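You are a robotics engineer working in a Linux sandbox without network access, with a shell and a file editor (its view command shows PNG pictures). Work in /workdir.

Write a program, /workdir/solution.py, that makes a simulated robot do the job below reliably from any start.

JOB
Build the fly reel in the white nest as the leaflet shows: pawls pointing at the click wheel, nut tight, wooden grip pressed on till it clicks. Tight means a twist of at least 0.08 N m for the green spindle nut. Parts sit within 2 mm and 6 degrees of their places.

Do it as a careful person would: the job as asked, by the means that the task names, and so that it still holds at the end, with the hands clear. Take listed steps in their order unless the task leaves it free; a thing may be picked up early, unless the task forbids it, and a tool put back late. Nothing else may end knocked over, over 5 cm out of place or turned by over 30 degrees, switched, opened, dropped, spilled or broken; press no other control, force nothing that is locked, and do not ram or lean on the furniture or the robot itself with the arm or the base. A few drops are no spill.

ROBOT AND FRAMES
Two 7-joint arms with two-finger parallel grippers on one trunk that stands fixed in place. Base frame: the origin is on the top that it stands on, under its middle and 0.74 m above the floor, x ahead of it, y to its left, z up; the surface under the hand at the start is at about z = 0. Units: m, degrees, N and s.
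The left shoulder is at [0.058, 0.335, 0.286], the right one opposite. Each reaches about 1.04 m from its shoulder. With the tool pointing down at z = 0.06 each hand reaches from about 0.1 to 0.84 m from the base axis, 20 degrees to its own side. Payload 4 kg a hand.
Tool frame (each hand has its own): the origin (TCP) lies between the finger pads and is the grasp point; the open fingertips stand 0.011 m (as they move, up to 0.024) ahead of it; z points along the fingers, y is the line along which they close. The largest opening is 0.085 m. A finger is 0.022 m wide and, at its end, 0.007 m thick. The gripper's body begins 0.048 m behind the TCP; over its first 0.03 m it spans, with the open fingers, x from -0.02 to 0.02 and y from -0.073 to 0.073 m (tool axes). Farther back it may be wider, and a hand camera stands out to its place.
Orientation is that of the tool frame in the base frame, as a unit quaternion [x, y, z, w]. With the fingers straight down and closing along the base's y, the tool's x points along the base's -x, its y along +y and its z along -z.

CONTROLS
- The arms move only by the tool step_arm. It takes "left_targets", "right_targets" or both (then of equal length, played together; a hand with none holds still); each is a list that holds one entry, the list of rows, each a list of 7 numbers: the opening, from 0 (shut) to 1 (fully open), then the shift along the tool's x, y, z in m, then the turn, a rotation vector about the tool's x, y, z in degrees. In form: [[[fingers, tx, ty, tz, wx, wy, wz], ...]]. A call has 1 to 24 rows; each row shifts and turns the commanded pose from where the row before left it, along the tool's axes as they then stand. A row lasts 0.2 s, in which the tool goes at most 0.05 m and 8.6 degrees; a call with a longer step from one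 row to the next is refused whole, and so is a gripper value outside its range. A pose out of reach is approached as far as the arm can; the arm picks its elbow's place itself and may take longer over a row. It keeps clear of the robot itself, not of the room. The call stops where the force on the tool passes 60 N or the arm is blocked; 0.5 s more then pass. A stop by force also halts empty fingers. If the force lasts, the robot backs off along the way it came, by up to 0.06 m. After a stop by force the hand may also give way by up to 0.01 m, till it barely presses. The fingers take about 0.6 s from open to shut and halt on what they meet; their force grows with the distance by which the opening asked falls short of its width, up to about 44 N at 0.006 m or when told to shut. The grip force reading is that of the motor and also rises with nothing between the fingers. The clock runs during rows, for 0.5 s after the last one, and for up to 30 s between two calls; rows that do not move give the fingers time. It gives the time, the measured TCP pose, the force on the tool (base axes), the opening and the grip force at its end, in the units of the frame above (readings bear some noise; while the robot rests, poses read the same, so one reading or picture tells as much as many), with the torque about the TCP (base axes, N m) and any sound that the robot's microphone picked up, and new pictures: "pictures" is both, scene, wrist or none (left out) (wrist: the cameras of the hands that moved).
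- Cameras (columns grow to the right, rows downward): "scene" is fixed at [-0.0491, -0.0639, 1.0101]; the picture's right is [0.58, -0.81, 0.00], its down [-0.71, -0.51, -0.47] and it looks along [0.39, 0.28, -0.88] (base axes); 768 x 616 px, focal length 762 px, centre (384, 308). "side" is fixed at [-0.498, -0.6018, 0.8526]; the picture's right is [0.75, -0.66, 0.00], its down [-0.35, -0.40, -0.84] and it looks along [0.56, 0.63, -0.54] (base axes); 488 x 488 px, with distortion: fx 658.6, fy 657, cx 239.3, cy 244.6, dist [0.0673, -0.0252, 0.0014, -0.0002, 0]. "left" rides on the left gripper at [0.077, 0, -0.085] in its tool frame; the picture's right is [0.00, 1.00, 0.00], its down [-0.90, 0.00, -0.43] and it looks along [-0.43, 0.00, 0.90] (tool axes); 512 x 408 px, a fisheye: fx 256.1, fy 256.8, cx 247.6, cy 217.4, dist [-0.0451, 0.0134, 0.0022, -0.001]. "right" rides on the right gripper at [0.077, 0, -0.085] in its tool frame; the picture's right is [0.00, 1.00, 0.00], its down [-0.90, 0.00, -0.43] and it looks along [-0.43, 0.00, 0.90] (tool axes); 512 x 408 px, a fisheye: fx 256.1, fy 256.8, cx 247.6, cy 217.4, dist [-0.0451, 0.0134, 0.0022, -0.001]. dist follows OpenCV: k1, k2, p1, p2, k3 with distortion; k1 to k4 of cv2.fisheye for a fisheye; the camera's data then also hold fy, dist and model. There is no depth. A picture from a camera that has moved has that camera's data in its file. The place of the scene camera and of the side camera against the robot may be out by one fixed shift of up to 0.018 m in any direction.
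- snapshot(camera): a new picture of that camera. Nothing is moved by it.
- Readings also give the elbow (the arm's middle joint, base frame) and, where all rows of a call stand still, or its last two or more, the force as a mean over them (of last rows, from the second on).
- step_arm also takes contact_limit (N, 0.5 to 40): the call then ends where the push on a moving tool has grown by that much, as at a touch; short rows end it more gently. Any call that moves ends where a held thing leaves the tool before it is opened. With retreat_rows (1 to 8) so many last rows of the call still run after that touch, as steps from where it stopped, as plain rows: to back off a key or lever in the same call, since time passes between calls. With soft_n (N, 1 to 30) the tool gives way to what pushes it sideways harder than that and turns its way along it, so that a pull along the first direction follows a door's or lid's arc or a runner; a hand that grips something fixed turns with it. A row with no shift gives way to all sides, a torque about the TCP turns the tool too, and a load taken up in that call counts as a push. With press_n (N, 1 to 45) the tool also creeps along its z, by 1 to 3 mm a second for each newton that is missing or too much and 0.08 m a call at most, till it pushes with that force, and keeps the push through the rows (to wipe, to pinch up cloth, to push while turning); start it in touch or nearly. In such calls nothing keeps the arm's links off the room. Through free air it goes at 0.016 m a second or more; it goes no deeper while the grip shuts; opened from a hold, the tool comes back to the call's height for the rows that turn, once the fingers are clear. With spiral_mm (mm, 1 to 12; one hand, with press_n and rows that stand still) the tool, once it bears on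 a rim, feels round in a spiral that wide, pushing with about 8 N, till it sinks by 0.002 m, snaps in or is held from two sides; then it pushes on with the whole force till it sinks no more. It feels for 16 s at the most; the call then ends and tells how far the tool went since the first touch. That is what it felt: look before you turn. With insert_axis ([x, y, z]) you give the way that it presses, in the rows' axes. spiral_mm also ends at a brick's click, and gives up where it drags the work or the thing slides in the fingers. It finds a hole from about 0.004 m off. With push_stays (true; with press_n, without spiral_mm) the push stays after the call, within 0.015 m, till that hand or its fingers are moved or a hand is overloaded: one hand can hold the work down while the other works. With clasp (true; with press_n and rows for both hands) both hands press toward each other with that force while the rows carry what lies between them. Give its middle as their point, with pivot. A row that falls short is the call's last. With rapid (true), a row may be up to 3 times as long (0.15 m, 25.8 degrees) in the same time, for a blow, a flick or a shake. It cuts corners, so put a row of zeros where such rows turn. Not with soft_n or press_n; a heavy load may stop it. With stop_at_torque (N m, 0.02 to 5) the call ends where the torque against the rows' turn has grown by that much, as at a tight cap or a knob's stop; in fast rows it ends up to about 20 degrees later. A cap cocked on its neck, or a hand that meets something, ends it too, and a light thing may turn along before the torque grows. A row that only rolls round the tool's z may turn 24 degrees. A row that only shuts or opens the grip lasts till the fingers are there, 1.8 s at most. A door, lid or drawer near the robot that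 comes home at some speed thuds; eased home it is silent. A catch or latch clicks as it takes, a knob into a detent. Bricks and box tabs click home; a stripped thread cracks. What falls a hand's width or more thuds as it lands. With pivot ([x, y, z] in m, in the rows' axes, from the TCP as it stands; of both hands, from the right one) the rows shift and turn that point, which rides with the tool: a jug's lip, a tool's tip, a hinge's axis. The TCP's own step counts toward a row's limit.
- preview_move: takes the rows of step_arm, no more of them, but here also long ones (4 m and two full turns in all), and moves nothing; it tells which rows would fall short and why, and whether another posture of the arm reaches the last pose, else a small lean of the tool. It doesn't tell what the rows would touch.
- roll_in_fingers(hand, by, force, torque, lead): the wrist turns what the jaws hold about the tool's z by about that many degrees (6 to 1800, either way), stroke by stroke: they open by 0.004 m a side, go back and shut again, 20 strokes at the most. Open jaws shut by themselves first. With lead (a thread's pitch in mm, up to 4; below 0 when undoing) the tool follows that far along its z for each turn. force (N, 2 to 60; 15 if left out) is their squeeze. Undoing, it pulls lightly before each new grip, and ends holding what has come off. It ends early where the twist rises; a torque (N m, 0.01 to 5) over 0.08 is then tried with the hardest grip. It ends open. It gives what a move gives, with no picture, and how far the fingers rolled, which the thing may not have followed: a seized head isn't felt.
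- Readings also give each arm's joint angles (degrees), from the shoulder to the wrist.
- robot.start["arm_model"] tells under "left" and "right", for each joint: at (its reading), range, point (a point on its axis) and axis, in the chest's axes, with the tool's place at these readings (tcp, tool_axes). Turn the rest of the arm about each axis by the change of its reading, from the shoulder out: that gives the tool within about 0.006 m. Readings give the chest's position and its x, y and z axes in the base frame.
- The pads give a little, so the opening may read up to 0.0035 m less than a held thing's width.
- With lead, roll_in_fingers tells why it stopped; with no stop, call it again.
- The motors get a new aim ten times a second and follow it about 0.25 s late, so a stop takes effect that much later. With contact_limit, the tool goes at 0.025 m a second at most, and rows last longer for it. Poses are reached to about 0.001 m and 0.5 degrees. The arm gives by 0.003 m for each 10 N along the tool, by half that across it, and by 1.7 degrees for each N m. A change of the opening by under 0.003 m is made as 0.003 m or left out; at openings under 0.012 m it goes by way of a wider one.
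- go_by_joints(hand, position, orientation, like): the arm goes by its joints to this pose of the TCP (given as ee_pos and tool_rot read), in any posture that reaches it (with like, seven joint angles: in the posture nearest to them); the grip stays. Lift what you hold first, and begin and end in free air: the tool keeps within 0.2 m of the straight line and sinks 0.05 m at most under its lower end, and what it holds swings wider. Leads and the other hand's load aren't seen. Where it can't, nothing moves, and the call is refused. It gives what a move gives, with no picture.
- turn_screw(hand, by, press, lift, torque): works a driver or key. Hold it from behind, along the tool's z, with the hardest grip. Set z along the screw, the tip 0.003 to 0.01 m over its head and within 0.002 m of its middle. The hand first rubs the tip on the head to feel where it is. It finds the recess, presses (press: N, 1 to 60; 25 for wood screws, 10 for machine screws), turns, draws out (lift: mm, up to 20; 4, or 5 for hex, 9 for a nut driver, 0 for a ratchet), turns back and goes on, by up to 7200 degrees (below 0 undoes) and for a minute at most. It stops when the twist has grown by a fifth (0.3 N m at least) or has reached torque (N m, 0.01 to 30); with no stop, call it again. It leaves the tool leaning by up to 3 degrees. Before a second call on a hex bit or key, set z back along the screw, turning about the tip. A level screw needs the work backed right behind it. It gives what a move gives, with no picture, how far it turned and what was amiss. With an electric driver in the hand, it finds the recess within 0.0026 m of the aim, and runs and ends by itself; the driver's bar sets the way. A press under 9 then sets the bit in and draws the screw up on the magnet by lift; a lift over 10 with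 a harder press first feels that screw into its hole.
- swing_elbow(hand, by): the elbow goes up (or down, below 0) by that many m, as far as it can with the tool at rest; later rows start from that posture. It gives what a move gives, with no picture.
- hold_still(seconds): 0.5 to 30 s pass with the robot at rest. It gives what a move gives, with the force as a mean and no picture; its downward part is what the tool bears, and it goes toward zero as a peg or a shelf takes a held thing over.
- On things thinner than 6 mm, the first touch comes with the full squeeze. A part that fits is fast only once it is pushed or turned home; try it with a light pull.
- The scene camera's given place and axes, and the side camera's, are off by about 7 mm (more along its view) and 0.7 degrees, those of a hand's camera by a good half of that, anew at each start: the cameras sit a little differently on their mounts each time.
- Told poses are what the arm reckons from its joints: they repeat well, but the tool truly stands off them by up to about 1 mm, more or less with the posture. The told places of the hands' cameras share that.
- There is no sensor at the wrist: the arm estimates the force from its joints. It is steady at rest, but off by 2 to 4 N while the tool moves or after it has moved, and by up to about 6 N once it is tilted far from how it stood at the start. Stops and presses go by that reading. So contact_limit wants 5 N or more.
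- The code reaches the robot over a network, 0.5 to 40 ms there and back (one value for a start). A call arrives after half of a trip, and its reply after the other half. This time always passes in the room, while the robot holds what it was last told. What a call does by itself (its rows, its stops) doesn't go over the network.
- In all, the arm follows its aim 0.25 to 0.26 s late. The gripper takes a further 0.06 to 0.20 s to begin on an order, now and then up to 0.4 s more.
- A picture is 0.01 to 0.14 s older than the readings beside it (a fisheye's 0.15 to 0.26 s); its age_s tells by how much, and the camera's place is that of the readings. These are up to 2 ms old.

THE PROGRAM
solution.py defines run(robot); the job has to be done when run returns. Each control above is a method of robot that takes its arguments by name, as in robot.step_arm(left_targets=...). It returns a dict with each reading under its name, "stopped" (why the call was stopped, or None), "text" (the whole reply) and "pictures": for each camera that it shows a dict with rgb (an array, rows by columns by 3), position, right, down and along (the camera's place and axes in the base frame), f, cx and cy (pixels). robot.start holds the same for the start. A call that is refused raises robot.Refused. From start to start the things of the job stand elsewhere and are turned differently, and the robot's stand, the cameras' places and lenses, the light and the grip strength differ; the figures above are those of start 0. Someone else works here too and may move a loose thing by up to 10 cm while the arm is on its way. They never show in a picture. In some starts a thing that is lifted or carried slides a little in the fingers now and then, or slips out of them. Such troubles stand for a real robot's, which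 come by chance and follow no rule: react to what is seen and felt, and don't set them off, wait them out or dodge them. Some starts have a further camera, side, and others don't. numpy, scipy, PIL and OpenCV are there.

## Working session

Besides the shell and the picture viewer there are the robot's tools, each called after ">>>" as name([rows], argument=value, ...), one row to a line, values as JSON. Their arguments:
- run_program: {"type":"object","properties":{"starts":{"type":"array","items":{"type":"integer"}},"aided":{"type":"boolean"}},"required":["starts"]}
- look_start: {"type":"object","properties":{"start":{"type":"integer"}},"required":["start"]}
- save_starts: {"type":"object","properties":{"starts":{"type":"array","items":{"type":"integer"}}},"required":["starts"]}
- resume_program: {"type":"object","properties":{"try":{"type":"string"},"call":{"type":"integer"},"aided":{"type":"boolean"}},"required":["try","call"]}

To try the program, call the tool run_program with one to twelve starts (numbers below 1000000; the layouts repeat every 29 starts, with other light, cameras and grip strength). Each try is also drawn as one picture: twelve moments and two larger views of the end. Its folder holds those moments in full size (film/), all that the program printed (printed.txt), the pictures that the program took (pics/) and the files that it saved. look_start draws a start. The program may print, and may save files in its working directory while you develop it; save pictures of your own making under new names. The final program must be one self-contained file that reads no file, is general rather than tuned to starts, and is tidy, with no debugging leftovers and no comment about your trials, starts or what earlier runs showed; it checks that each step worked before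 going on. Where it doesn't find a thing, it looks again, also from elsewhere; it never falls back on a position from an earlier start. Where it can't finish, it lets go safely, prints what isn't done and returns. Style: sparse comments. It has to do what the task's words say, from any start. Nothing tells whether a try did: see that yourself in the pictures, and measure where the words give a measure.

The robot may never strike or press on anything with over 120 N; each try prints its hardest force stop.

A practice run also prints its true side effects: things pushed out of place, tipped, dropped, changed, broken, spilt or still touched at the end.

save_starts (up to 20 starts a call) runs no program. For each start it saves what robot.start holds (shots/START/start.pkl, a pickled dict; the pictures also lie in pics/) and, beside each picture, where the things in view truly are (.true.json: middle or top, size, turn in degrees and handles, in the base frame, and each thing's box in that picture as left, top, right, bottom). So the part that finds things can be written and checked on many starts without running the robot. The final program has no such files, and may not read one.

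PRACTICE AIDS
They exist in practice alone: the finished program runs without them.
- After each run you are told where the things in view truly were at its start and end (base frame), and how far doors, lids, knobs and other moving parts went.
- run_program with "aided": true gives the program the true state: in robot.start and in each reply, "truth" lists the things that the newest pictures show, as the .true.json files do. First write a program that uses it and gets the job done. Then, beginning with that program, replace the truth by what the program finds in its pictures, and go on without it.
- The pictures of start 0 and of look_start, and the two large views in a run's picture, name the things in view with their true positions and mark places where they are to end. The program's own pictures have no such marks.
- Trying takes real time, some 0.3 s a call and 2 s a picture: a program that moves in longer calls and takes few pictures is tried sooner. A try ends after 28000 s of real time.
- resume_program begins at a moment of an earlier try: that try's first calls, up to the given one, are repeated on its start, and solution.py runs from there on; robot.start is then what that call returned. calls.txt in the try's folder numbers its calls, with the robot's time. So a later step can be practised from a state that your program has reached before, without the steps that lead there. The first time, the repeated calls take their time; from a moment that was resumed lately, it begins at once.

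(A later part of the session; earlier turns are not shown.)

```bash
cd /workdir && cat src/c_cell.py; cat src/dev_keep.py; cat ed.py; cat t.py
```

```text
def hand_boxes(opening):
    """Middles and half sizes of boxes round the fingers, their links, the body, the wrist and the camera."""
    w, tip = opening / 2, tip_reach(opening)
    spans = [((-0.02, 0.02), (-0.073, 0.073), (-0.08, -0.048)), ((-0.045, 0.045), (-0.045, 0.045), (-0.3, -0.075)),
             ((0.03, 0.1), (-0.03, 0.03), (-0.12, -0.07))]
    for s, (half, thick, back, front) in itertools.product((1, -1), (
            (0.011, 0.0075, 0.014, 0), (0.0135, 0.02, 0.04, 0.014), (0.02, 0.04, 0.072, 0.04))):
        spans.append(((-half, half), (s * w, s * (w + thick)), (tip - back, tip - front)))
    return np.mean(spans, axis=2), np.ptp(spans, axis=2) / 2


def hand_gaps(pose, opening, points):
    """For the points near the hand, their distance from each of its boxes."""
    near = pose.inv() @ points[np.linalg.norm(points - pose @ [0, 0, -0.1], axis=1) < 0.22]
    middles, halves = hand_boxes(opening)
    return np.linalg.norm(np.maximum(np.abs(near[:, None] - middles) - halves, 0), axis=2)


def between_fingers(pose, opening, points):
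    x, y, z = (pose.inv() @ points).T
    return bool(((np.abs(x) < 0.011) & (np.abs(y) < opening / 2) & (z < tip_reach(opening))).any())


def overhead(pose, z):
    """The pose taken up to this height, past the bar on the camera mast's foot."""
    p = at_height(pose.p, z)
    if abs(p[1]) < 0.08:
        p[0] = max(p[0], 0.12)
    return Pose(p, pose.R)


def steep(p, like):
    """A hand pose at p, turned like the other but hardly leaning."""
    az, lean = hand_angles(like)
    return hand_pose(p, az, np.clip(lean, -15, 15))


def surroundings():
    """Points where the leaflets and the neighbouring kits may be, in the nest's axes; denser where it is likelier."""
    slopes = ((165, range(-210, 211, 15), 15), (165, (-280, -245, 245, 280), 35),
              (160, range(-500, -329, 15), 15), (115, range(340, 501, 15), 15))
    leaflets = [block([foot + z / 2], across, [z]) for foot, across, step in slopes for z in range(0, 280, step)]
    kits = [block(range(-240, 160, 15), range(-490, -410, 15), range(40, 201, 20)),
            block(range(-50, 130, 15), range(-400, -329, 14), [15]),
            block(range(-160, 70, 10), range(372, 500, 15), [25]), block(range(-300, -180, 15), range(365, 500, 15), [45])]
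    return np.vstack(leaflets + kits)


class Cell:
    """Both arms and what is known of the table."""

    def __init__(self, robot):
        self.robot = robot
        self.arms = [Arm(robot, 'right'), Arm(robot, 'left')]
        self.posts = [arm.shoulder for arm in self.arms] + [np.array([0.015, 0, 0])]
        self.nest = None
        self.parts = []
        self.built = []
        self.fallen = set()
        self.mirages = []
        self.fixed = self.around = None

    def set_nest(self, nest):
        along = range(-69, 70, 6)
        plate = [block(along, [-67, 67], [4]), block([-69, 69], along, [4])] + [ring(3, 12, at=peg, n=6) for peg in PEGS / MM]
        columns = [ring(55, *range(20, 360, 20), at=arm.shoulder[:2] / MM, n=20) for arm in self.arms]
        mast = [ring(48, 5, 20, 38, n=40), block(range(-3, 68, 7), range(-28, 29, 7), [82, 100]), ring(22, *range(120, 360, 20), n=10)]
        self.nest, self.fixed, self.around = nest, np.vstack([nest @ np.vstack(plate)] + columns + mast), nest @ surroundings()

    def obstacles(self, but=None):
        return np.vstack([self.fixed] + [part.pose @ part.kind.bulk for part in self.parts + self.built if part is not but])

    def awkward(self, arm, pose, opening, points):
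        """A cost that grows as the hand at this pose nears things or the end of the wrist's turn."""
        if min(arm.slack(pose), arm.slack(overhead(pose, TRAVEL_Z))) < 0:
            return math.inf
        sure, likely = (hand_gaps(pose, opening, cloud) for cloud in (points, self.around))
        wanted = np.array([0.015] * 3 + [0.005, 0.007, 0.01] * 2)
        tight = (1 - np.vstack([sure, likely]) / wanted).max(initial=0.0)
        hits = 20 * (sure < MM).any() + 2 * math.sqrt((likely < MM).any(1).sum())
        strain = max(0, abs(arm.twist(pose)) - 135) / 15 + max(0, 0.05 - arm.slack(pose)) * 30
        return 5 * tight + hits + strain

    def open_spot(self, arm, p):
        """The nearest place where the hand can turn right round."""
        spots = plan_grid(at_height(p, 0), 0.3, 0.01).reshape(-1, 3)
        reach = np.linalg.norm((spots - arm.shoulder)[:, :2], axis=1)
        good = (reach > 0.27) & (np.hypot(reach, p[2] + WRIST - arm.shoulder[2]) < 0.69) & (spots[:, 0] > 0.15)
        for post in self.posts:
            good &= np.linalg.norm((spots - post)[:, :2], axis=1) > 0.2
        if self.nest and p[2] < 0.3:
            u, v, _ = (self.nest.inv() @ spots).T
            good &= (u < 0.08) & (np.abs(v) < 0.27)
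        cost = np.linalg.norm((spots - p)[:, :2], axis=1) + ~good
        return at_height(spots[cost.argmin()], p[2])

    def route(self, arm, goal, height=TRAVEL_Z, start=None):
        """Up, out into the open, round with the hand nearly upright, and over to the goal."""
        fresh = start is None
        start = start or arm.aim
        top = max(height, goal.p[2])
        way = [overhead(start, max(height, start.p[2]))]
        out = self.open_spot(arm, way[0].p)
        spot = self.open_spot(arm, at_height(out, max(top, out[2])))
        turns = arm.turning(steep(spot, start), steep(goal.p, goal), fresh)
        if len(turns) > 1 or np.trace(start.R.T @ goal.R) < 2.9 or flat(goal.p - start.p) > 0.1:
            entry = self.open_spot(arm, at_height(goal.p, top))
            middle = self.open_spot(arm, (spot + entry) / 2)
            way += [steep(out, start), steep(spot, start), *turns, steep(middle, goal), steep(entry, goal)]
        way += [overhead(goal, top), goal]
        return [b for a, b in zip([start] + way, way)
                if b is goal or np.linalg.norm(a.p - b.p) > 0.002 or np.trace(a.R.T @ b.R) < 2.9999]

    def stand_by(self, arm, bearing=-50, height=TRAVEL_Z):
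        """To a high pose, this far round to the arm's own side, where it can sort out its posture."""
        goal = hand_pose(at_height(arm.shoulder + 0.5 * toward(bearing * arm.sign), 0.35), (bearing + 45) * arm.sign)
        there = arm.move(*self.route(arm, goal, height))
        for back in (0.0, 0.1, 0.2):
            if not there and arm.pose.p[2] < 0.3:
                homeward = at_height(arm.pose.p, max(height, arm.pose.p[2])) + [0.05, back * arm.sign, 0]
                arm.move(steep(self.open_spot(arm, homeward), arm.aim))
                there = arm.move(*self.route(arm, goal, height))
        if (not there or arm.cramped) and arm.pose.p[2] > 0.3:
            arm.unwind(goal)

    def park(self, arm):
        if not arm.parked:
            self.stand_by(arm, 70)
            arm.parked = True

    def use(self, arm):
        for other in self.arms:
            if other is not arm:
                self.park(other)
        if arm.parked or arm.wrist_over:
            self.stand_by(arm)
        if arm.nest:
            # The two arms reckon the nest's place a little differently.
            for part in self.built:
                part.pose = arm.nest @ self.nest.inv() @ part.pose
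            self.nest = arm.nest

    def travel(self, arm, goal, height=TRAVEL_Z):
        """Goes to the goal, from a fresh posture if need be, and looks."""
        if not arm.move(*self.route(arm, goal, height), look=True):
            self.stand_by(arm, height=height)
            if not arm.move(*self.route(arm, goal, height), look=True):
                raise Again('the hand did not get there')
        return arm.view()

    def look_from(self, arm, goal):
        if arm.slack(goal) < 0:
            return None
        way = self.route(arm, goal)
        return arm.look(*way) if arm.can_follow(way) else None

    def seek_nest(self):
        for arm, y in itertools.product(self.arms, (0.12, -0.05, 0.25)):
            self.use(arm)
            view = self.look_from(arm, hand_pose([0.33, y, 0.3], 180))
            self.nest = view and find_nest(view)
            if self.nest:
                return
        raise Trouble('the white nest was not found')

    def calibrate(self, arm):
        self.use(arm)
        spot = self.open_spot(arm, at_height(self.nest.p, 0.1))
        ahead = heading(spot - arm.shoulder)
        views = []
        for extra in (0.0, 0.05):
            for twist, y, lean in ((140, 0, 0), (70, 0.06, 0), (0, 0, 0), (0, -0.06, 0), (-70, 0, -20), (-140, 0, 0)):
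                p = self.open_spot(arm, spot + [0, y, abs(y) + extra])
                view = self.look_from(arm, hand_pose(p, ahead - arm.sign * twist, lean))
                views += [view] if view else []
            fits = [fit_mount(views, placed(self.nest.p, self.nest.yaw + k)) for k in (0, 90)]
            fits = [fit for fit in fits if fit]
            if fits and min(fit[2] for fit in fits) < 0.7:
                break
        else:
            raise Trouble(f'the {arm.side} camera could not be set on the nest')
        arm.fix, nest, _ = min(fits, key=lambda fit: fit[2])
        for view in views:
            view.pose = nudged(view.told, arm.fix)
        arm.nest = max((placed(nest.p, wrap(nest.yaw + k)) for k in (0, 180)), key=lambda n: peg_shade(views, n))
        face = arm.nest @ plan_grid(UP * PLATE_TOP, 0.04, 0.004)
        white = np.median([np.median(view.sample(face), axis=(0, 1)) for view in views], axis=0)
        arm.gains = np.array([200.0, 200.0, 190.0]) / white
        self.set_nest(arm.nest)
        print(arm.side, 'fix', arm.fix[:3] * 1000, np.degrees(arm.fix[3:]), 'nest', arm.nest.p, arm.nest.yaw, min(f[2] for f in fits), len(views))  # dev

    def look_over(self, arm, p, height=0.22, lean=0.0, azimuths=(180, 140, 220, 90, 270)):
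        self.use(arm)
        arm.opening = 0.085
        for az in azimuths:
            goal = hand_pose(at_height(p, height), az, lean)
            view = abs(arm.twist(goal)) < 160 and self.look_from(arm, goal)
            if view:
                return view
        return None

    def overviews(self, arm, **options):
        for v, u in ((-0.2, 0.07), (-0.2, -0.1), (0.0, -0.1), (0.0, 0.07), (0.2, 0.07), (0.2, -0.1)):
            p = self.nest @ [u, v, 0]
            if (p[1] > 0.24) == (arm.side == 'left'):
                p[0] = max(p[0], 0.3 if arm.side == 'left' else 0.25)
                view = self.look_over(arm, p, lean=0 if u > 0 else -20, **options)
                if view:
                    yield view

    def level(self, p):
        """The height of what a part would lie on at this place."""
        for part in self.built[::-1]:
            if part.kind in (FRAME, SPOOL) and flat(p - part.pose.p) < part.kind.radius:
                return part.pose.p[2] + (FLOOR if part.kind is FRAME else SPOOL.top)
        u, v, _ = self.nest.inv() @ p
        return PLATE_TOP if abs(u) < 0.069 and abs(v) < 0.067 else 0.0

    def perched(self, part):
        return part.pose.p[2] > self.level(part.pose.p) + 2 * MM

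    def may_lie_at(self, p):
        u, v, _ = self.nest.inv() @ p
        return (u < 0.165 and abs(v) < 0.39 and abs(self.level(p) - p[2]) < 2 * MM
                and min(flat(p - post) for post in self.posts) > 0.04)

    def outlying(self, part):
        return abs((self.nest.inv() @ part.pose.p)[1]) > 0.315

    def mistaken(self, part):
        return sum(old.kind.name == part.kind.name and flat(old.pose.p - part.pose.p) < 0.02 for old in self.mirages)

    def doubt(self, part):
        odd = self.outlying(part) + self.mistaken(part) + (part.kind is LYING_BEARING)
        return 0.3 * odd + 0.1 * (part.kind in FALLEN) - part.score

    def is_free(self, part, others):
        """Whether the sighting is not just a screw, one of the others or a fitted part that looks like it."""
        screws = [Part(SCREW, placed(p)) for p in self.nest @ SCREWS]
        alike = [other for other in self.built + screws
                 if other.kind.name == part.kind.name or not {other.kind.name, part.kind.name} & {PAWL.name, SPRING.name}]
        return not any(overlap(other, part) for other in others + alike
                       if other.kind not in (FRAME, SPOOL) or part.pose.p[2] < other.pose.p[2] + 2 * MM)

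    def sightings(self, kind, view, centre, half):
        kind = AS_LAID_OUT[kind.name]
        fallen = [other for other in FALLEN if other.name == kind.name and kind.name in self.fallen]
        spots = []
        for posture in [kind] + fallen:
            spots += spot(posture, view, at_height(centre, 0), half)
            for z in {PLATE_TOP, self.level(self.nest.p)} if kind.name in self.fallen else []:
                spots += [p for p in spot(posture, view, at_height(self.nest.p, z), 0.08) if flat(p - centre) < half]
        found = [replace(identify(kind, view, p, fallen), slant=(view.pose.p - p) / (view.pose.p[2] - p[2] - kind.top))
                 for p in spots if self.may_lie_at(p)]
        return [part for part in found if part.kind is not RUSTY and part.score > part.kind.least
                and not (part.kind in fallen and self.outlying(part))]

    def take_stock(self, views, needed):
        """Picks the best sighting for each part that is needed, the large and the brightly coloured ones first."""
        self.parts = []
        for kind in sorted(dict.fromkeys(needed), key=lambda kind: (kind in (GRIP, BEARING), -kind.radius)):
            found = [part for view in views for part in self.sightings(kind, view, view.pose.p, 0.26)]
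            chosen = []
            for part in sorted(found, key=self.doubt):
                if len(chosen) < needed.count(kind) and self.is_free(part, self.parts + chosen):
                    chosen.append(replace(part, pose=perch(part, views)) if part.pose.p[2] else part)
            self.parts += chosen
        print('stock', len(self.parts), '/', len(needed), [(part.kind.name[:4], *np.round(part.pose.p * 1000).astype(int).tolist(), round(part.score, 2)) for part in self.parts])  # dev

    def survey(self, needed):
        """Looks the table over for the needed parts, from other places too until the first of them is seen."""
        views = []
        for height, azimuths in ((0.22, (180, 140, 220, 90, 270)), (0.15, (120, 240, 60, 300)), (0.17, (0, 300, 60, 240))):
            for arm in sorted(self.arms, key=lambda arm: arm.parked):
                if not arm.nest:
                    self.calibrate(arm)
                views += self.overviews(arm, height=height, azimuths=azimuths)
            self.take_stock(views, needed)
            for view in views[-6:] if self.built else []: keep(view, 'survey', FRAME, self.nest)  # dev
            doubts = [self.doubt(part) for part in self.parts if part.kind.name == needed[0].name]
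            if len(doubts) == needed.count(needed[0]) and max(doubts) < -0.3:
                return
            self.fallen.add(needed[0].name)
        if not doubts:
            raise Trouble(f'no {needed[0].name} is to be seen')

    def find_again(self, part, view, shaded=False):
        """Updates the part's pose from a picture, also if it has been moved; tells whether it was seen."""
        there = Part(part.kind, *fit(part.kind, [view], part.pose, 0.004, 180 if part.kind is PAWL else 12))
        sure = there.score > part.kind.least + 0.1
        found = [there] if there.score > part.kind.least * (0.5 if shaded else 0.8) else []
        fallen = part.kind.name in self.fallen and not self.perched(part)
        if fallen or not sure or part.kind in (FRAME, SPOOL, LYING_GRIP) and not self.perched(part):
            others = [other for other in self.parts if other is not part]
            sighted = [seen for seen in self.sightings(part.kind, view, part.pose.p, 0.014 if sure else 0.14)
                       if self.is_free(seen, others)]
            found = sighted if fallen and sighted else found + sighted
        if found:
            best = max(found, key=lambda seen: seen.score - 2 * flat(seen.pose.p - part.pose.p))
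            print('  seen', (best.pose.p - part.pose.p)[:2] * 1000, round(wrap(best.pose.yaw - part.pose.yaw), 1), round(best.score, 2))  # dev
            if best.kind in ALIKE_BOTH_WAYS and abs(wrap(best.pose.yaw - part.pose.yaw)) > 90:
                best.pose = best.pose @ HALF_TURN
            if best.kind is SPOOL:
                best.pose = pin_side(view, best.pose)
            if best.kind is PAWL:
                best.pose = unturned(best.pose, part.pose) if shaded else polish(PAWL, view, best.pose)
            part.kind, part.pose = best.kind, best.pose
        return bool(found)


import pickle, base64, zlib
np.set_printoptions(precision=2, suppress=True, linewidth=200)
KEPT, STATES = [], []
RESUME = None
def keep(v, tag, kind, pose):
    d = dict(v.__dict__); d['gains'] = np.ones(3); d['rgb'] = np.clip(v.rgb, 0, 255).astype(np.uint8)
    for k in ('told', 'pose', 'hand'): d[k] = (d[k].p, d[k].R)
    KEPT.append((tag, [n for n, k in globals().items() if k is kind][0], (pose.p, pose.R), d))
class Counted:
    def __init__(self, robot): self.r, self.n, self.start = robot, 0, robot.start
    def __getattr__(self, name):
        f = getattr(self.r, name)
        if name == 'Refused': return f
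        def call(**k):
            self.n += 1
            return f(**k)
        return call
import io
def dump_job(job, label):
    class P(pickle.Pickler):
        def persistent_id(self, o):
            if isinstance(o, Counted): return 'robot'
            if isinstance(o, Kind) or isinstance(o, type) and o.__module__ == __name__:
                return [n for n, k in globals().items() if k is o][0]
            if isinstance(o, dict) and 'time_s' in o: return 'reply'
            if isinstance(o, View): return 'none'
    b = io.BytesIO(); P(b).dump({k: v for k, v in job.__dict__.items() if k != 'seek_nest'})
    STATES.append((label, job.robot.n, b.getvalue()))
    print('== state', len(STATES) - 1, label, 'call', job.robot.n)
def load_job(job):
    if not RESUME: return False
    class U(pickle.Unpickler):
        def persistent_load(self, n):
            return {'robot': job.robot, 'reply': job.robot.start, 'none': None}[n] if n in ('robot', 'reply', 'none') else globals()[n]
    job.robot.n = RESUME[0]
    old = U(io.BytesIO(zlib.decompress(base64.b64decode(RESUME[1])))).load()
    for new_arm, old_arm in zip(job.arms, old['arms']):
        for k, v in new_arm.__dict__.items(): old_arm.__dict__.setdefault(k, v)
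    job.__dict__.update(old)
    for part in job.parts: part.__dict__.setdefault('stops', [])
    return True
def dev_end():
    pickle.dump(KEPT, open('kept.pkl', 'wb')); pickle.dump(STATES, open('states.pkl', 'wb'))
def extras(reply):
    return {k: v for k, v in reply.items() if v is not None and not k.startswith(('truth', 'time_s', 'left_', 'chest', 'text', 'pictures', 'right_', 'right joints', 'left joints', 'stopped in'))}
import builtins
LOG = []
def print(*a):
    t = ' '.join(map(str, a)); LOG.append(t)
    if t.startswith(('The ', 'Not ', 'While')) and not t.endswith(('stood up first.',)): builtins.print(t)
_end = dev_end
def dev_end():
    _end(); open('log.txt', 'w').write('\n'.join(LOG) + '\n')
def verdict():
    T = next((d['truth'] for *_, d in KEPT[::-1] if d.get('truth')), None)
    F = [t for t in T or [] if t['name'] == 'fly reel frame']
    if not F: return
    F = F[0]; fp = placed(at_height(F['centre'], 0) - 0.008 * toward(F['yaw'] + 90), F['yaw'] + 90)
    want = {'bronze click wheel': [(0, 0, 15.3)], 'red pawl': [(0, 21.2, 14), (0, -21.2, 14)], 'pawl spring': [(4, 31.2, 14), (-4, -31.2, 14)],
            'small spool bearing': [(0, 0, 23), (0, 0, 45)], 'brass bearing spacer': [(0, 0, 34)], 'fly reel spool': [(0, 0, 41)],
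            'green spindle nut': [(0, 0, 66)], 'wooden grip': [(0, -38.2, 61.3)]}
    out, n = [], 0
    for t in T:
        if t['name'] in want:
            n += 1
            d = min(np.linalg.norm(fp.inv() @ t['centre'] * 1000 - w) for w in want[t['name']])
            yaw = abs(wrap(2 * (t['yaw'] - F['yaw'])) / 2) if 'pawl' in t['name'] else abs(wrap(t['yaw'] - F['yaw'])) if t['name'] == 'fly reel spool' else 0
            if d > 1.6 or yaw > 3.5 or t['tilt'] > 3: out.append((t['name'], round(d, 1), yaw, t['tilt']))
    print('The verdict:', n, 'seen; frame z', F['centre'][2], 'tilt', F['tilt'], 'odd:', out)
_end2 = dev_end
def dev_end():
    verdict(); _end2()
def sub(path, *pairs):
    s = open(path).read()
    for a, b in zip(pairs[::2], pairs[1::2]):
        assert s.count(a) == 1, (s.count(a), a)
        s = s.replace(a, b)
    open(path, 'w').write(s)
def between(path, a, b, new):
    s = open(path).read()
    assert s.count(a) == 1, (s.count(a), a)
    i = s.index(a); j = s.index(b, i + len(a))
    open(path, 'w').write(s[:i] + new + s[j:])
A, B, C, D = ('src/%s.py' % n for n in ('a_core', 'b_parts', 'c_cell', 'd_job'))
from kv import *
import collections
G=collections.defaultdict(list)
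for d in sorted(glob.glob('runs/0[4-9]*_start*'))[int(sys.argv[1])::2]:
    if not os.path.exists(d+'/kept.pkl'): continue
    for i,(tag,k,p,v) in enumerate(pickle.load(open(d+'/kept.pkl','rb'))):
        if tag=='survey' or tag in('take','down') and 'NUT' in k:
            T=[t for t in v.get('truth') or [] if t['name']=='green spindle nut' and 0<t['centre'][2]<0.013]
            if not T: continue
            t=T[0]; v=mkview(v); c=S.at_height(t['centre'],0)
            if not v.sees(c,20): continue
            sp=[q for kk in (S.NUT,S.LYING_NUT,S.UPTURNED_NUT) for q in S.spot(kk,v,c,0.014)]
            if not sp: G[tag,int(round(t['tilt']/90)),'none'].append(0); continue
            b=max((S.identify(S.NUT,v,q,[S.LYING_NUT,S.UPTURNED_NUT]) for q in sp),key=lambda b:b.score)
            name={S.NUT:'up',S.LYING_NUT:'lying',S.UPTURNED_NUT:'down'}[b.kind]
            if b.kind is S.LYING_NUT:
                print(d[5:],i,tag,t['yaw'],round(S.wrap(b.pose.yaw-t['yaw'])),round(b.score,2),round(S.hole_shade(v,b.pose@b.kind.laid),2),((b.pose@b.kind.laid).inv()@v.pose.p).round(2)); h=0
            else: h=S.hole_shade(v,S.fit(S.UPTURNED_NUT,[v],b.pose,0.003)[0]@S.UPSIDE_DOWN)
            G[tag,int(round(t['tilt']/90)),name].append(round(h,2))
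for k,v in sorted(G.items()): print(k,len(v),sorted(v)[:5],max(v))
```

```bash
cd /workdir && sed -n 1,330p src/d_job.py
```

```text
TOUCH = 7
LEANS = (0, -15, 15, -30, 30, -45, 45)


@dataclass
class Hold:
    """The hand's pose in a part's axes, the width between the fingers, and how unhandy that is."""
    pose: Pose
    width: float
    cost: float = 0.0
    room: float = 0.012

    @property
    def opening(self):
        return self.width + self.room


@dataclass
class Grasp:
    """A part in the fingers, with its pose in the hand's axes."""
    arm: Arm
    part: Part
    held: Pose
    width: float


def plain_hold(kind, side, lean):
    """A leaning hand takes the part near the fingertips' low corner."""
    pose = hand_pose([0, 0, 0], side, lean)
    low = 1.0 if lean >= 0 else -1.0
    z = kind.hold_z if not lean or kind.hold_z > 0.01 else 0.0013
    corner = [kind.hold_x, kind.hold_y, z] + low * toward(side) * max(0.011 * (1 - abs(lean) / 35), -0.002)
    corner -= kind.hold_back * toward(side) * np.sign(toward(side)[0]) * (not lean)
    cost = abs(lean) / 15 + abs(wrap(side - kind.sides[0])) / 200 * (len(kind.sides) < 24)
    return Hold(pose.shifted(corner - pose @ [0.011 * low, 0, tip_reach(kind.width)]), kind.width, cost)


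def plain_holds(kind, leans=(0,)):
    return [plain_hold(kind, side, lean) for lean in leans for side in kind.sides]


def tilted(hold, lean):
    """The hold with the hand tipped a little about the fingertips' edge, which helps at the ends of the arm's reach."""
    edge = UP * (hold.pose.p[2] - tip_reach(hold.width))
    turn = Rotation.from_rotvec(math.radians(lean) * hold.pose.R[:, 1]).as_matrix()
    return replace(hold, pose=Pose(edge, turn) @ hold.pose.shifted(-edge), cost=hold.cost + 3)


def spare_holds(kind):
    """Holds that are good enough to get a part out of a tight place: leaning, off centre, high, narrow or elsewhere on it."""
    small, along = kind.radius < 0.02, kind.points[:, 0]
    sides = (0, 15, -15, 30, -30) if kind is PAWL else kind.sides
    ways = [replace(kind, hold_back=0.0, sides=sorted({(side + turn) % 360 for side in sides for turn in (0, 180)}))]
    if small and kind.turns:
        ways.append(replace(ways[0], width=np.ptp(along), hold_x=(along.min() + along.max()) / 2, hold_y=0.0, hold_z=0.002,
                            sides=(90, 270)))
    if kind is SPRING:
        ways += [replace(kind, width=0.0016, hold_x=x, hold_z=0.002, sides=(0, 180)) for x in (0.025, 0.038)]
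    holds = []
    for way in ways[kind is LYING_SPRING:]:
        variants = plain_holds(way, LEANS[1:] if small else LEANS[1:5])
        for hold, x, z, room in itertools.product(plain_holds(way), (0, -0.007, 0.007),
                                                  {0, max(0, 0.0055 - way.hold_z)}, (0.012, 0.004)):
            variants.append(Hold(raised(hold.pose @ placed([x, 0, 0]), z), hold.width,
                                 hold.cost + 200 * abs(x) + 1000 * z + 400 * (0.012 - room), room))
        holds += [replace(hold, cost=hold.cost + (way is not ways[0])) for hold in variants]
    return holds


def carry_height(kind):
    return TRAVEL_Z + max(0.0, kind.hold_z - 0.005)


class Handler(Cell):
    """Picks parts up, carries them and puts them down."""

    def __init__(self, robot):
        super().__init__(robot)
        self.grasp = None

    def options(self, arm, part, targets, holds, limit):
        """Holds and targets for this arm, the handiest first."""
        points = self.obstacles(part)
        away = np.linalg.norm((points - part.pose.p)[:, :2], axis=1)
        neighbours = points[(away > part.kind.radius) & (away < 0.06)]
        picks = []
        for hold in holds:
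            pick = part.pose @ hold.pose
            tried = sum(np.linalg.norm(pick.p - old.p) < 0.006 and np.trace(pick.R.T @ old.R) > 2.95 for old in part.failed)
            pinched = between_fingers(pick, hold.opening, neighbours)
            picks.append((hold.cost + 4 * tried + 10 * pinched + self.awkward(arm, pick, hold.opening, points), hold))
        found = []
        for cost, hold in sorted((pick for pick in picks if pick[0] < limit), key=lambda pick: pick[0])[:24]:
            twist = arm.twist(part.pose @ hold.pose)
            cost += abs(twist - arm.twist(arm.aim)) / 600
            puts = [cost + self.awkward(arm, put, hold.width + 0.006, points) + abs(arm.twist(put) - twist) / 300
                    for put in (target @ hold.pose for target in targets)]
            handy = [i for i in np.argsort(puts)[:3] if puts[i] < limit]
            found += [(puts[handy[0]] + 1.5 * arm.parked, hold, handy)] if handy else []
        return sorted(found, key=lambda option: option[0])

    def workable(self, arm, part, targets, options):
        """The first of the options that the arm can go through."""
        height = carry_height(part.kind)
        for cost, hold, handy in options:
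            arm.opening = hold.opening
            pick = part.pose @ hold.pose
            way = self.route(arm, pick, height)
            for i in handy if arm.can_follow(way) else []:
                if arm.can_follow(way + self.route(arm, targets[i] @ hold.pose, height, pick)):
                    print('plan', part.kind.name, arm.side, np.round(hand_angles(pick)), np.round(hand_angles(targets[i] @ hold.pose)), hold.pose.p * 1000, round(hold.width * 1000), round(cost, 1), np.round(arm.joints))  # dev
                    return arm, hold, i
        return None

    def plan(self, part, targets, holds, limit):
        """An arm, a hold and a target's index such that the part can be both taken and put."""
        options = {arm: self.options(arm, part, targets, holds, limit) for arm in self.arms}
        for arm in sorted(filter(options.get, self.arms), key=lambda arm: options[arm][0][0]):
            self.use(arm)
            found = self.workable(arm, part, targets, options[arm])
            if not found and arm.pose.p[2] < 0.3:
                self.stand_by(arm)
                found = self.workable(arm, part, targets, options[arm])
            if found:
                return found
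        return None

    def lose(self, part, why, fell=True):
        self.grasp = None
        self.parts = []
        if fell or part.failed:
            self.fallen.add(part.kind.name)
        raise Again(why)

    def take(self, arm, part, hold):
        """Grips the part where it lies and notes its pose in the hand's axes."""
        kind, expected = part.kind, part.pose
        arm.opening = hold.width + 0.012
        seen = []
        for near in (False, True):
            pick = part.pose @ hold.pose
            view = (arm.look(raised(pick, kind.bulk[:, 2].max() - kind.hold_z + 0.008), contact_limit=TOUCH) if near else
                    self.travel(arm, overhead(pick, carry_height(kind)), carry_height(kind)))
            seen.append(self.find_again(part, view, near))
            keep(view, 'take', part.kind, part.pose)  # dev
            if near and not seen[-1]:
                self.mirages += [] if seen[0] else [part]
                self.lose(part, 'it was not where it had been seen', False)
            if not kind.turns:
                part.pose = placed(part.pose.p, expected.yaw)
            if part.kind is not kind or flat(part.pose.p - expected.p) > 0.008 or abs(wrap(part.pose.yaw - expected.yaw)) > 20:
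                part.haunts.append(Part(kind, expected))
                raise Again('it lay elsewhere')
        pick = part.pose @ hold.pose
        part.failed.append(pick)
        if hold.opening < arm.opening:
            arm.jaws(hold.opening)
        arm.move(Pose(at_height(pick.p, arm.aim.p[2]), pick.R), pick, step=0.004, contact_limit=TOUCH)
        lag = arm.pose.p[2] - pick.p[2]
        if abs(lag) > 0.0006 and not arm.reply['stopped'] and arm.force[2] < 2.5:
            arm.move(raised(arm.aim, -lag), contact_limit=TOUCH)
        print('  down', (arm.pose.p - pick.p) * 1000, bool(arm.reply['stopped']), arm.force)  # dev
        if arm.pose.p[2] > pick.p[2] + 0.002:
            raise Again('the fingers met something')
        arm.jaws(0.0, look=True)
        view = arm.view()
        pose, score = self.fit_held(part, view, part.pose, 0.003)
        keep(view, 'closed', part.kind, pose)  # dev
        held = view.hand.inv() @ pose
        print('  closed', arm.width, round(score, 2), (hold.pose @ held).p * 1000, round((hold.pose @ held).yaw, 1))  # dev
        if abs(arm.width - hold.width) > min(0.0022, 0.7 * hold.width) or score < 0.08:
            arm.jaws(hold.opening)
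            raise Again('the fingers did not get it')
        part.pose, part.score = pose, score
        part.failed.pop()
        part.haunts.clear()
        self.grasp = Grasp(arm, part, held, hold.width)

    def fit_held(self, part, view, expected, span):
        near, far = (fit(part.kind, [view], expected, reach, 10, backlit=True) for reach in (0.0004, span))
        pose, score = far if far[1] > 1.25 * near[1] + 0.02 else near
        return unturned(pose, expected) if part.kind is PAWL else pose, score

    def check_width(self):
        arm = self.grasp.arm
        if arm.width < self.grasp.width - 0.005 or 'left the tool' in str(arm.reply['stopped']):
            self.lose(self.grasp.part, 'it slipped out of the fingers')

    def check_hold(self, view):
        """Looks at how the part sits in the fingers; gives less than 1 if it has stayed put."""
        part, held = self.grasp.part, self.grasp.held
        pose, score = self.fit_held(part, view, view.hand @ held, 0.006)
        keep(view, 'hover', part.kind, pose)  # dev
        now = view.hand.inv() @ pose
        slid = held.inv() @ now
        print('  carried', self.grasp.arm.width, round(score, 2), slid.p * 1000, round(slid.yaw, 1))  # dev
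        self.check_width()
        amiss = max(flat(slid.p) / (0.0012 + 0.02 * part.kind.radius), abs(slid.yaw) / 8,
                    min(0.45 * part.score, 0.2) / max(score, 0.01))
        if amiss < 1:
            self.grasp.held = now
        return amiss

    def carry(self, over):
        """Takes the held part to this pose and gives the picture from there."""
        arm, part = self.grasp.arm, self.grasp.part
        goal, height = over @ self.grasp.held.inv(), carry_height(part.kind)
        arm.move(raised(arm.aim, 0.012), step=0.006)
        self.check_width()
        there = arm.move(*self.route(arm, goal, height), look=True)
        self.check_width()
        return arm.view() if there else self.travel(arm, goal, height)

    def carry_firmly(self, over):
        part, view = self.grasp.part, self.carry(over)
        # A slide that shows again after a fresh grip is more likely a trick of the light.
        if self.check_hold(view) > 1 + part.slides:
            part.slides += 1
            raise Again('it slid in the fingers')
        return view

    def lower(self, pose, touch=TOUCH):
        """Lowers the held part towards the pose till it touches; gives how far above the pose it stopped."""
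        arm = self.grasp.arm
        goal = pose @ self.grasp.held.inv()
        arm.move(Pose(at_height(goal.p, arm.aim.p[2] - 0.002), goal.R), rest=1)
        arm.move(goal, step=0.003, contact_limit=touch)
        print('  lowered', (arm.pose.p - goal.p) * 1000, bool(arm.reply['stopped']), arm.force, arm.heard)  # dev
        self.check_width()
        return arm.pose.p[2] - goal.p[2]

    def settle(self, arm, goal, mark):
        """Sets the hand right on the goal, going by a part in view. The joints move by jerks, so aims round it are tried."""
        arm.move(raised(goal, 0.003), step=0.003, rest=1)
        tips, shift, lags = UP * tip_reach(arm.width), np.zeros(3), []
        for k in range(30):
            view = arm.look(goal.shifted(shift), loaded=True)
            seen = polish(mark.kind, view, fit(mark.kind, [view], mark.pose, 0.0015)[0])
            off = view.hand @ tips - goal @ tips - seen.p + mark.pose.p
            if flat(off) < (0.25 + 0.01 * k) * MM:
                break
            lags.append(off - shift)
            shift = 0.5 * MM * (toward(137.5 * k) + k % 3 * UP) - np.mean(lags, axis=0)
        print('   settle', k, off * 1000)  # dev

    def let_go(self, room=0.006):
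        arm = self.grasp.arm
        arm.ease()
        arm.jaws(self.grasp.width + room)
        self.grasp = None

    def step_back(self, arm, rise=0.04):
        return arm.look(raised(arm.aim, 0.01), raised(arm.aim, rise))

    def set_down(self, target, kind=None):
        """Stands the held part on the table; kind and target tell how it stands there."""
        arm, part = self.grasp.arm, self.grasp.part
        self.check_hold(self.carry(raised(target, 0.02)))
        self.lower(raised(target, -0.003), 5)
        self.let_go()
        part.kind, part.pose = (kind, placed(at_height(target @ (UP * part.kind.radius), 0))) if kind else (part.kind, target)
        view = self.step_back(arm)
        keep(view, 'down', part.kind, part.pose)  # dev
        if not self.find_again(part, view, not kind):
            self.lose(part, 'it did not stay where it was put')

    def free_spots(self, part):
        """Poses on clear table, in easy reach of both arms if that can be."""
        points = np.vstack([self.obstacles(part), self.around])
        points = points[points[:, 2] < 0.07, :2]
        spots = self.nest @ block(range(-200, 101, 15), range(-270, 271, 15), [0])
        room = cKDTree(points).query(spots[:, :2])[0] - part.kind.extent
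        arms = sum(np.abs(np.linalg.norm((spots - arm.shoulder)[:, :2], axis=1) - 0.48) < 0.19 for arm in self.arms)
        good = (room > 0.012) & (arms > 0) & (np.abs(self.nest.inv() @ spots).max(1) > 0.07)
        for post in self.posts:
            good &= np.linalg.norm((spots - post)[:, :2], axis=1) > 0.19
        cost = (np.linalg.norm(spots - part.pose.p, axis=1) + np.linalg.norm(spots - self.nest.p, axis=1)
                - 5 * np.minimum(room, 0.045) - 0.3 * arms)
        chosen = []
        for p in spots[good][cost[good].argsort()]:
            if len(chosen) < 5 and all(flat(p - other) > 0.05 for other in chosen):
                chosen.append(p)
        return [placed(p, yaw) for p in chosen for yaw in range(0, 360, 30)]

    def set_aside(self):
        """Puts the held part down on clear table, or else back where it came from."""
        arm, part, hold = self.grasp.arm, self.grasp.part, self.grasp.held.inv()
        points, height = self.obstacles(part), carry_height(part.kind)
        cost = lambda spot_: (self.awkward(arm, spot_ @ hold, self.grasp.width + 0.012, points) + 10 * flat(spot_.p - arm.aim.p)
                              + abs(arm.twist(spot_ @ hold) - arm.twist(arm.aim)) / 300)
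        handy = [spot_ for spot_ in sorted(self.free_spots(part), key=cost)[:6] if cost(spot_) < 20]
        self.set_down(next((spot_ for spot_ in handy if arm.can_follow(self.route(arm, spot_ @ hold, height))), part.pose))

    def fetch(self, part, targets, holds):
        """Brings a part that lies awkwardly to a clear spot from which one of the holds takes it to a target."""
        points = self.obstacles(part)
        puts = [(hold.cost + min(self.awkward(arm, target @ hold.pose, hold.width + 0.006, points) for target in targets),
                 arm, hold) for arm in self.arms for hold in holds]
        least = min(put[0] for put in puts)
        spots = [spot_ for spot_ in self.free_spots(part) if all(flat(spot_.p - old) > 0.02 for old in part.stops)
                 and any(cost < least + 2 and self.awkward(arm, spot_ @ hold.pose, hold.opening, points) < 1
                         for cost, arm, hold in puts)]
        plan = spots and self.plan(part, spots, spare_holds(part.kind), 20)
        if not plan and self.mistaken(part):
            raise Trouble(f'the {part.kind.name} lies out of reach')
        if not plan:
            self.mirages.append(part)
            self.lose(part, 'it seemed to lie out of reach', False)
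        arm, hold, i = plan
        self.take(arm, part, hold)
        self.set_down(spots[i])
        part.stops.append(part.pose.p)
        raise Again('it had to be moved first')

    def pick_for(self, part, targets, holds=None):
        """Takes the part in a way that suits one of the targets; gives that target's index."""
        holds = holds or plain_holds(part.kind)
        arm, hold, i = not self.perched(part) and self.plan(part, targets, holds, 10) or self.fetch(part, targets, holds)
        self.take(arm, part, hold)
        return i

    def stand_up(self, part):
        kind = part.kind
        lean, shift, turn, result = kind.righting
        tilt = Pose(-UP * (kind.points @ rot_y(-turn).T)[:, 2].min(), rot_y(-turn))
        targets = [spot_ @ tilt for spot_ in self.free_spots(part)]
        hold = plain_hold(replace(kind, hold_x=kind.hold_x + shift), kind.sides[0], lean)
        self.set_down(targets[self.pick_for(part, targets, [replace(hold, cost=1.5)])], result)
```

```bash
cd /workdir && sed -n 331,640p src/d_job.py
```

```text
        raise Again('it had to be stood up first')

    def poise(self, arm, top, gap):
        """Brings the fingertips, this far apart, just over the height top."""
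        arm.move(Pose(at_height(arm.aim.p, top + tip_reach(gap) + 0.003), arm.aim.R))
        arm.spread(gap)

    def drag_round(self, arm, top, pivot, by):
        """Turns a part about an upright axis by the friction of the shut fingertips on its top."""
        touch = Pose(top + UP * tip_reach(0.0), arm.aim.R)
        arm.jaws(0.0)
        arm.move(raised(touch, 0.02), raised(touch, 0.004))
        arm.move(raised(touch, -0.0025), step=0.002, contact_limit=12)
        print('  touched', (arm.pose.p - touch.p) * 1000, bool(arm.reply['stopped']), arm.force)  # dev
        n = math.ceil(abs(by) / 5)
        arm.move(*(placed(pivot, by * (k + 1) / n) @ placed(-pivot) @ arm.aim for k in range(n)), rest=2, loaded=True)


ORDER = [FRAME, WHEEL, PAWL, PAWL, SPRING, SPRING, BEARING, SPACER, BEARING, SPOOL, NUT, GRIP]

# Heights over the frame's underside, and for the grip over the spool's.
SPINDLE_TOP = 60.6 * MM
PIN_TOP = 13.5 * MM
STACK = {1: 5.3 * MM, 6: 12.5 * MM, 7: 20.5 * MM, 8: 34.5 * MM, 9: 15 * MM}
HUB_TOP = 36 * MM
SPOOL_TURN = -90
NUT_START, NUT_SEAT = 58.5 * MM, 52.7 * MM
GRIP_SEAT, GRIP_PIN_TOP = 27.5 * MM, 40 * MM
PINNED = {kind: [place, HALF_TURN @ place]
          for kind, place in ((PAWL, placed(PAWL_PIN + UP * FLOOR, 90)), (SPRING, placed(SPRING_POST + UP * FLOOR)))}
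NARROW = 3.3 * MM  # how far the fingers can open between a pawl and the pins beside it


def any_turn(p):
    return [placed(p, yaw) for yaw in range(0, 360, 15)]


class Job(Handler):
    """The leaflet's steps."""

    def locate(self, base, view):
        """Updates the pose of the frame or the spool, unless it is mostly hidden."""
        pose, score = fit(base.kind, [view], base.pose, 0.003, 2 if base.kind is FRAME else 12)
        keep(view, 'base', base.kind, pose)  # dev
        print('  base', (base.pose.inv() @ pose).p[:2] * 1000, round(wrap(pose.yaw - base.pose.yaw), 2), round(score, 2))  # dev
        if score > 0.17:
            # Against the small parts, the frame's outline fits a little too far from the camera.
            base.pose = pose.shifted(0.0007 * toward(hand_angles(view.hand)[0])) if base.kind is FRAME else pin_side(view, pose)

    def deeper(self, part):
        """A pawl or spring is taken lower if it got away or fell; upside down, its upper edge gives no hold."""
        return 0.002 * (part.kind in PINNED and (part.kind.name in self.fallen or bool(part.failed)))

    def bring(self, part, base, places, tip):
        """Fetches a part and holds it over the pin whose tip is at this height; gives its place there."""
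        guided = {PAWL: 0.005, SPRING: 0.003}.get(part.kind, MM) + self.deeper(part)
        holds = plain_holds(replace(part.kind, hold_z=part.kind.hold_z - self.deeper(part)))
        holds += [tilted(hold, lean) for hold in holds for lean in (-6, 6) if part.kind in PINNED]
        place = places[self.pick_for(part, [raised(base.pose @ place, guided) for place in places], holds)]
        view = self.carry_firmly(raised(base.pose @ place, tip - place.p[2] + 0.012))
        if part.kind is not SPOOL:
            before = base.pose @ place.p
            self.locate(base, view)
            if flat(base.pose @ place.p - before) > 0.012:
                raise Again('its pin is elsewhere')
        return place

    def thread(self, part, base, places, tip, drop=-0.002):
        """Lowers a part over its pin; gives its place and how far above it it stopped."""
        place = self.bring(part, base, places, tip)
        arm, seat, missed = self.grasp.arm, base.pose @ place, tip - place.p[2] - 0.0025
        arm.heard = ''
        high = self.lower(raised(seat, drop)) + drop
        if high > (0.02 if part.kind is SPOOL else missed):
            arm.feel_round()
            self.check_width()
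            high = (arm.pose @ self.grasp.held).p[2] - seat.p[2]
            if high > missed:
                raise Again('it missed its pin')
            arm.move(raised(arm.aim, drop - high), step=0.003, contact_limit=TOUCH)
            high = (arm.pose @ self.grasp.held).p[2] - seat.p[2]
        return place, high

    def inspect(self, part, base, place, view):
        """Finds the part that was put at this place; gives how far off it is, in m and degrees."""
        part.pose, part.score = fit(part.kind, [view], base.pose @ place, 0.003, 15)
        if part.kind.sharp:
            part.pose = polish(part.kind, view, part.pose)
        off = (base.pose @ place).inv() @ part.pose
        keep(view, 'placed', part.kind, part.pose)  # dev
        print('  placed', off.p[:2] * 1000, round(off.yaw, 1), round(part.score, 2))  # dev
        return (flat(off.p), off.yaw) if part.score > 0.5 * part.kind.least else (math.inf, 0.0)

    def put_frame(self, part):
        self.pick_for(part, [self.nest @ placed(SEAT)], plain_holds(FRAME, LEANS[:5]))
        arm, seat = self.grasp.arm, self.nest @ placed(SEAT)
        self.carry_firmly(raised(seat, 0.025))
        if self.lower(raised(seat, -0.003)) > 0.0055:
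            raise Again('it met the pegs')
        self.let_go()
        off, turn = self.inspect(part, Part(FRAME, self.nest), placed(SEAT), self.step_back(arm, 0.05))
        if off > 0.002 or abs(turn) > 4:
            raise Again('it did not settle between the pegs')

    def press_home(self, arm, part, seat, high):
        """Pushes a part down the spindle with a fingertip on either side; gives how far above its seat it ends."""
        top = seat.p[2] + (HUB_TOP if part.kind is SPOOL else part.kind.top)
        for _ in range(4):
            self.poise(arm, top + high, np.clip(part.kind.width - 0.006, 0.01, 0.014))
            missing = arm.press(top, lambda missing, gain, push: missing < 0.0013 and gain < MM and push > 12)
            arm.jaws(part.kind.width + 0.008, look=True)
            if missing < 0.002:
                return missing
            pose, score = fit(part.kind, [arm.view()], raised(seat, missing), 0.003)
            across = arm.aim.R[:, 1]
            print('  stuck', (pose.p - arm.aim.p) @ arm.aim.R * 1000, score)  # dev
            arm.move(raised(arm.aim, 0.003))
            if score > 0.5 * part.kind.least:
                arm.move(arm.aim.shifted(across * (across @ (pose.p - arm.aim.p))))
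        raise Trouble(f'the {part.kind.name} stays {missing / MM:.0f} mm above its seat')

    def put_on_spindle(self, part):
        frame, seat = self.built[0], UP * STACK[len(self.built)]
        place, high = self.thread(part, frame, [placed(seat, SPOOL_TURN)] if part.kind is SPOOL else any_turn(seat), SPINDLE_TOP)
        arm, tight = self.grasp.arm, high > 0.0015
        if tight and part.kind is BEARING:
            # Started while it is still held, it does not cock on the spindle.
            deepest = arm.aim.p[2] - 0.015
            arm.press((frame.pose @ seat)[2] + 0.006, lambda missing, gain, push: missing < 0 or arm.aim.p[2] < deepest)
        self.let_go()
        if tight or part.kind is BEARING:
            high = self.press_home(arm, part, frame.pose @ place, max(high, 0))
        view = self.step_back(arm, 0.1 - arm.aim.p[2] + 0.02 * (part.kind is SPOOL))
        if part.kind is not SPOOL:
            self.locate(frame, view)
        seen = self.inspect(part, frame, place, view)[0] < 0.004
        if high < -0.003 or not (seen or part.kind in (BEARING, SPACER)):
            self.lose(part, 'it is not on the spindle')
        if not seen:
            part.pose = frame.pose @ place

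    def put_on_pin(self, part):
        frame = self.built[0]
        places = [place for place in PINNED[part.kind]
                  if all(flat((frame.pose @ place).p - other.pose.p) > 0.005 for other in self.built)]
        place, _ = self.thread(part, frame, places, PIN_TOP, self.deeper(part) + (0.0005 if part.kind is PAWL else 0.002))
        arm = self.grasp.arm
        self.let_go(NARROW if part.kind is PAWL else 0.006)
        view = self.step_back(arm, 0.095 - arm.aim.p[2])
        self.locate(frame, view)
        off, turn = self.inspect(part, frame, place, view)
        if off > 0.0028:
            self.lose(part, 'it is not on its pin')
        if abs(self.aim_pawl(part, place, turn) if part.kind is PAWL else turn) > 4:
            raise Again('it does not point the right way')

    def aim_pawl(self, pawl, place, turn):
        """Turns a pawl on its pin with the fingertips' corners till it points at the wheel; gives how far it is off."""
        frame = self.built[0]
        holds = [Hold(raised(plain_hold(PAWL, side, 30 if side > 90 else -30).pose, 0.003), PAWL.width, room=0.005)
                 for side in (165, 180, 150, 195, -25, 25)]
        for _ in range(3):
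            plan = abs(turn) > 3 and self.plan(pawl, [frame.pose @ place], holds, 20)
            if not plan:
                break
            arm, hold, _ = plan
            self.travel(arm, overhead(pawl.pose @ hold.pose, TRAVEL_Z))
            self.inspect(pawl, frame, place, arm.look(raised(pawl.pose @ hold.pose, 0.012), contact_limit=TOUCH))
            pick = pawl.pose @ hold.pose
            self.settle(arm, raised(pick, 0.006), pawl)
            arm.move(pick, step=0.003, contact_limit=TOUCH)
            print('  regrip', (arm.pose.p - pick.p) * 1000, bool(arm.reply['stopped']), arm.force, arm.width)  # dev
            if arm.pose.p[2] < pick.p[2] + 0.0015:
                arm.jaws(0.0)
                arm.move(pawl.pose @ placed([0, 0, 0], -turn) @ hold.pose, rest=1, loaded=True)
                arm.jaws(hold.opening)
            view = self.step_back(arm, 0.095 - arm.aim.p[2])
            self.locate(frame, view)
            turn = self.inspect(pawl, frame, place, view)[1]
        return turn

    def check_pawls(self):
        """A part that fell may have struck the pawls; the spool is about to cover them."""
        frame = self.built[0]
        for pawl in self.built[2:4]:
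            view = self.look_over(self.arms[1], frame.pose.p, 0.12, azimuths=(0, 180, 30, -30))
            if view:
                self.locate(frame, view)
                place = min(PINNED[PAWL], key=lambda place: flat((frame.pose @ place).p - pawl.pose.p))
                pawl.pose = polish(PAWL, view, fit(PAWL, [view], frame.pose @ place, 0.003, 180)[0])
                print('  pawl', wrap(pawl.pose.yaw - (frame.pose @ place).yaw))  # dev
                if abs(self.aim_pawl(pawl, place, wrap(pawl.pose.yaw - (frame.pose @ place).yaw))) > 6:
                    raise Trouble('a pawl no longer points at the click wheel')

    def put_nut(self, part):
        spool, below = self.built[-1], STACK[9]
        place = self.bring(part, spool, any_turn(UP * (NUT_START - below)), SPINDLE_TOP - below + 0.006)
        arm, view = self.grasp.arm, self.grasp.arm.view()
        self.grasp.held = view.hand.inv() @ polish(NUT, view, view.hand @ self.grasp.held)
        on_thread, turned = spool.pose @ place @ self.grasp.held.inv(), 0.0
        # If it took the thread in a firm grip, it would jolt the reel and swing the pawls.
        self.settle(arm, raised(on_thread, 0.0032), spool)
        print('  settled', (arm.pose.p - on_thread.p) * 1000); keep(arm.view(), 'release', NUT, arm.pose @ self.grasp.held); was = (arm.pose @ self.grasp.held).p  # dev
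        self.let_go()
        if self.inspect(part, spool, place, arm.look(on_thread))[0] > 0.003:
            self.lose(part, 'it fell off the spindle')
        print('  snapped by', (part.pose.p - was) @ arm.pose.R * 1000); start = arm.pose.p[2]  # dev
        arm.move(Pose(at_height(spool.pose.p, on_thread.p[2]), on_thread.R))
        for _ in range(4):
            arm.follow(self.robot.roll_in_fingers(hand=arm.side, by=1080, force=15, torque=0.15, lead=0.9))
            arm.opening = arm.width
            turned += arm.reply.get('fingers rolled', 0)
            print('  rolled', extras(arm.reply), round((start - arm.pose.p[2]) * 1000, 1))  # dev
            if arm.reply['stopped']:
                break
        tight = 'twist' in str(arm.reply['stopped'])
        arm.jaws(part.kind.width + 0.01)
        view = self.step_back(arm)
        self.locate(spool, view)
        if self.inspect(part, spool, placed(UP * (NUT_SEAT - below)), view)[0] > 0.006:
            self.lose(part, 'it fell off the spindle')
        if not tight or turned < 1200:
            raise Trouble('the nut did not run down tight')

    def put_grip(self, part):
        spool = self.built[-2]
        place, high = self.thread(part, spool, any_turn(GRIP_PIN + UP * GRIP_SEAT), GRIP_PIN_TOP)
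        arm = self.grasp.arm
        self.let_go()
        top = (spool.pose @ place).p[2] + GRIP_LENGTH
        self.poise(arm, top + high, 0.0)
        arm.press(top, lambda missing, gain, push: 'snap' in arm.heard and gain < MM and push > 8)
        for _ in range(3):
            view = self.step_back(arm, 0.03)
            self.locate(spool, view)
            if self.inspect(part, spool, place, view)[0] > 0.004:
                self.lose(part, 'it is not on its pin')
            if 'snap' not in arm.heard:
                raise Trouble('the grip did not click')
            turn = wrap(self.built[0].pose.yaw + SPOOL_TURN - spool.pose.yaw)
            print('  spool off', turn)  # dev
            if abs(turn) < 2:
                break
            self.drag_round(arm, spool.pose @ (place.p + UP * GRIP_LENGTH), spool.pose.p, turn)

    def step(self, needed):
        kind = needed[0]
        if not any(part.kind.name == kind.name for part in self.parts):
            self.survey(needed)
        part = min((part for part in self.parts if part.kind.name == kind.name), key=lambda part: flat(part.pose.p - self.nest.p))
        if len(part.failed) > 3 or len(part.haunts) > 3:
            self.mirages += [part] + [old for old in part.haunts if flat(old.pose.p - part.pose.p) > 0.02]
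            self.lose(part, 'it could not be gripped', False)
        if part.kind.righting:
            self.stand_up(part)
        if kind is SPOOL and self.fallen:
            self.check_pawls()
        steps = {FRAME: self.put_frame, PAWL: self.put_on_pin, SPRING: self.put_on_pin, NUT: self.put_nut, GRIP: self.put_grip}
        steps.get(kind, self.put_on_spindle)(part)
        self.parts.remove(part)
        self.built.append(part)

    def build(self):
        self.seek_nest()
        while len(self.built) < len(ORDER):
            needed = ORDER[len(self.built):]
            for _ in range(16):
                try:
                    dump_job(self, needed[0].name)  # dev
                    if self.grasp:
                        self.set_aside()
                    self.step(needed)
                    break
                except Again as why:
                    print(f'The {needed[0].name} once more: {why}.')
            else:
                raise Trouble(f'the {needed[0].name} could not be fitted')

    def withdraw(self):
        """Frees the hands and takes them away from the work."""
        if self.grasp:
            try:
                self.set_aside()
            except Again as why:
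                print(f'While putting the part down: {why}.')
        for arm in self.arms:
            self.park(arm)


def run(robot):
    robot = Counted(robot)  # dev
    job = Job(robot)
    if load_job(job): job.seek_nest = lambda: None  # dev
    try:
        job.build()
        print('The fly reel is built.')
    except Trouble as trouble:
        print(f'Not done: {trouble}. Still to fit:', ', '.join(kind.name for kind in ORDER[len(job.built):]))
    finally:  # dev
        dev_end()  # dev
    job.withdraw()
```

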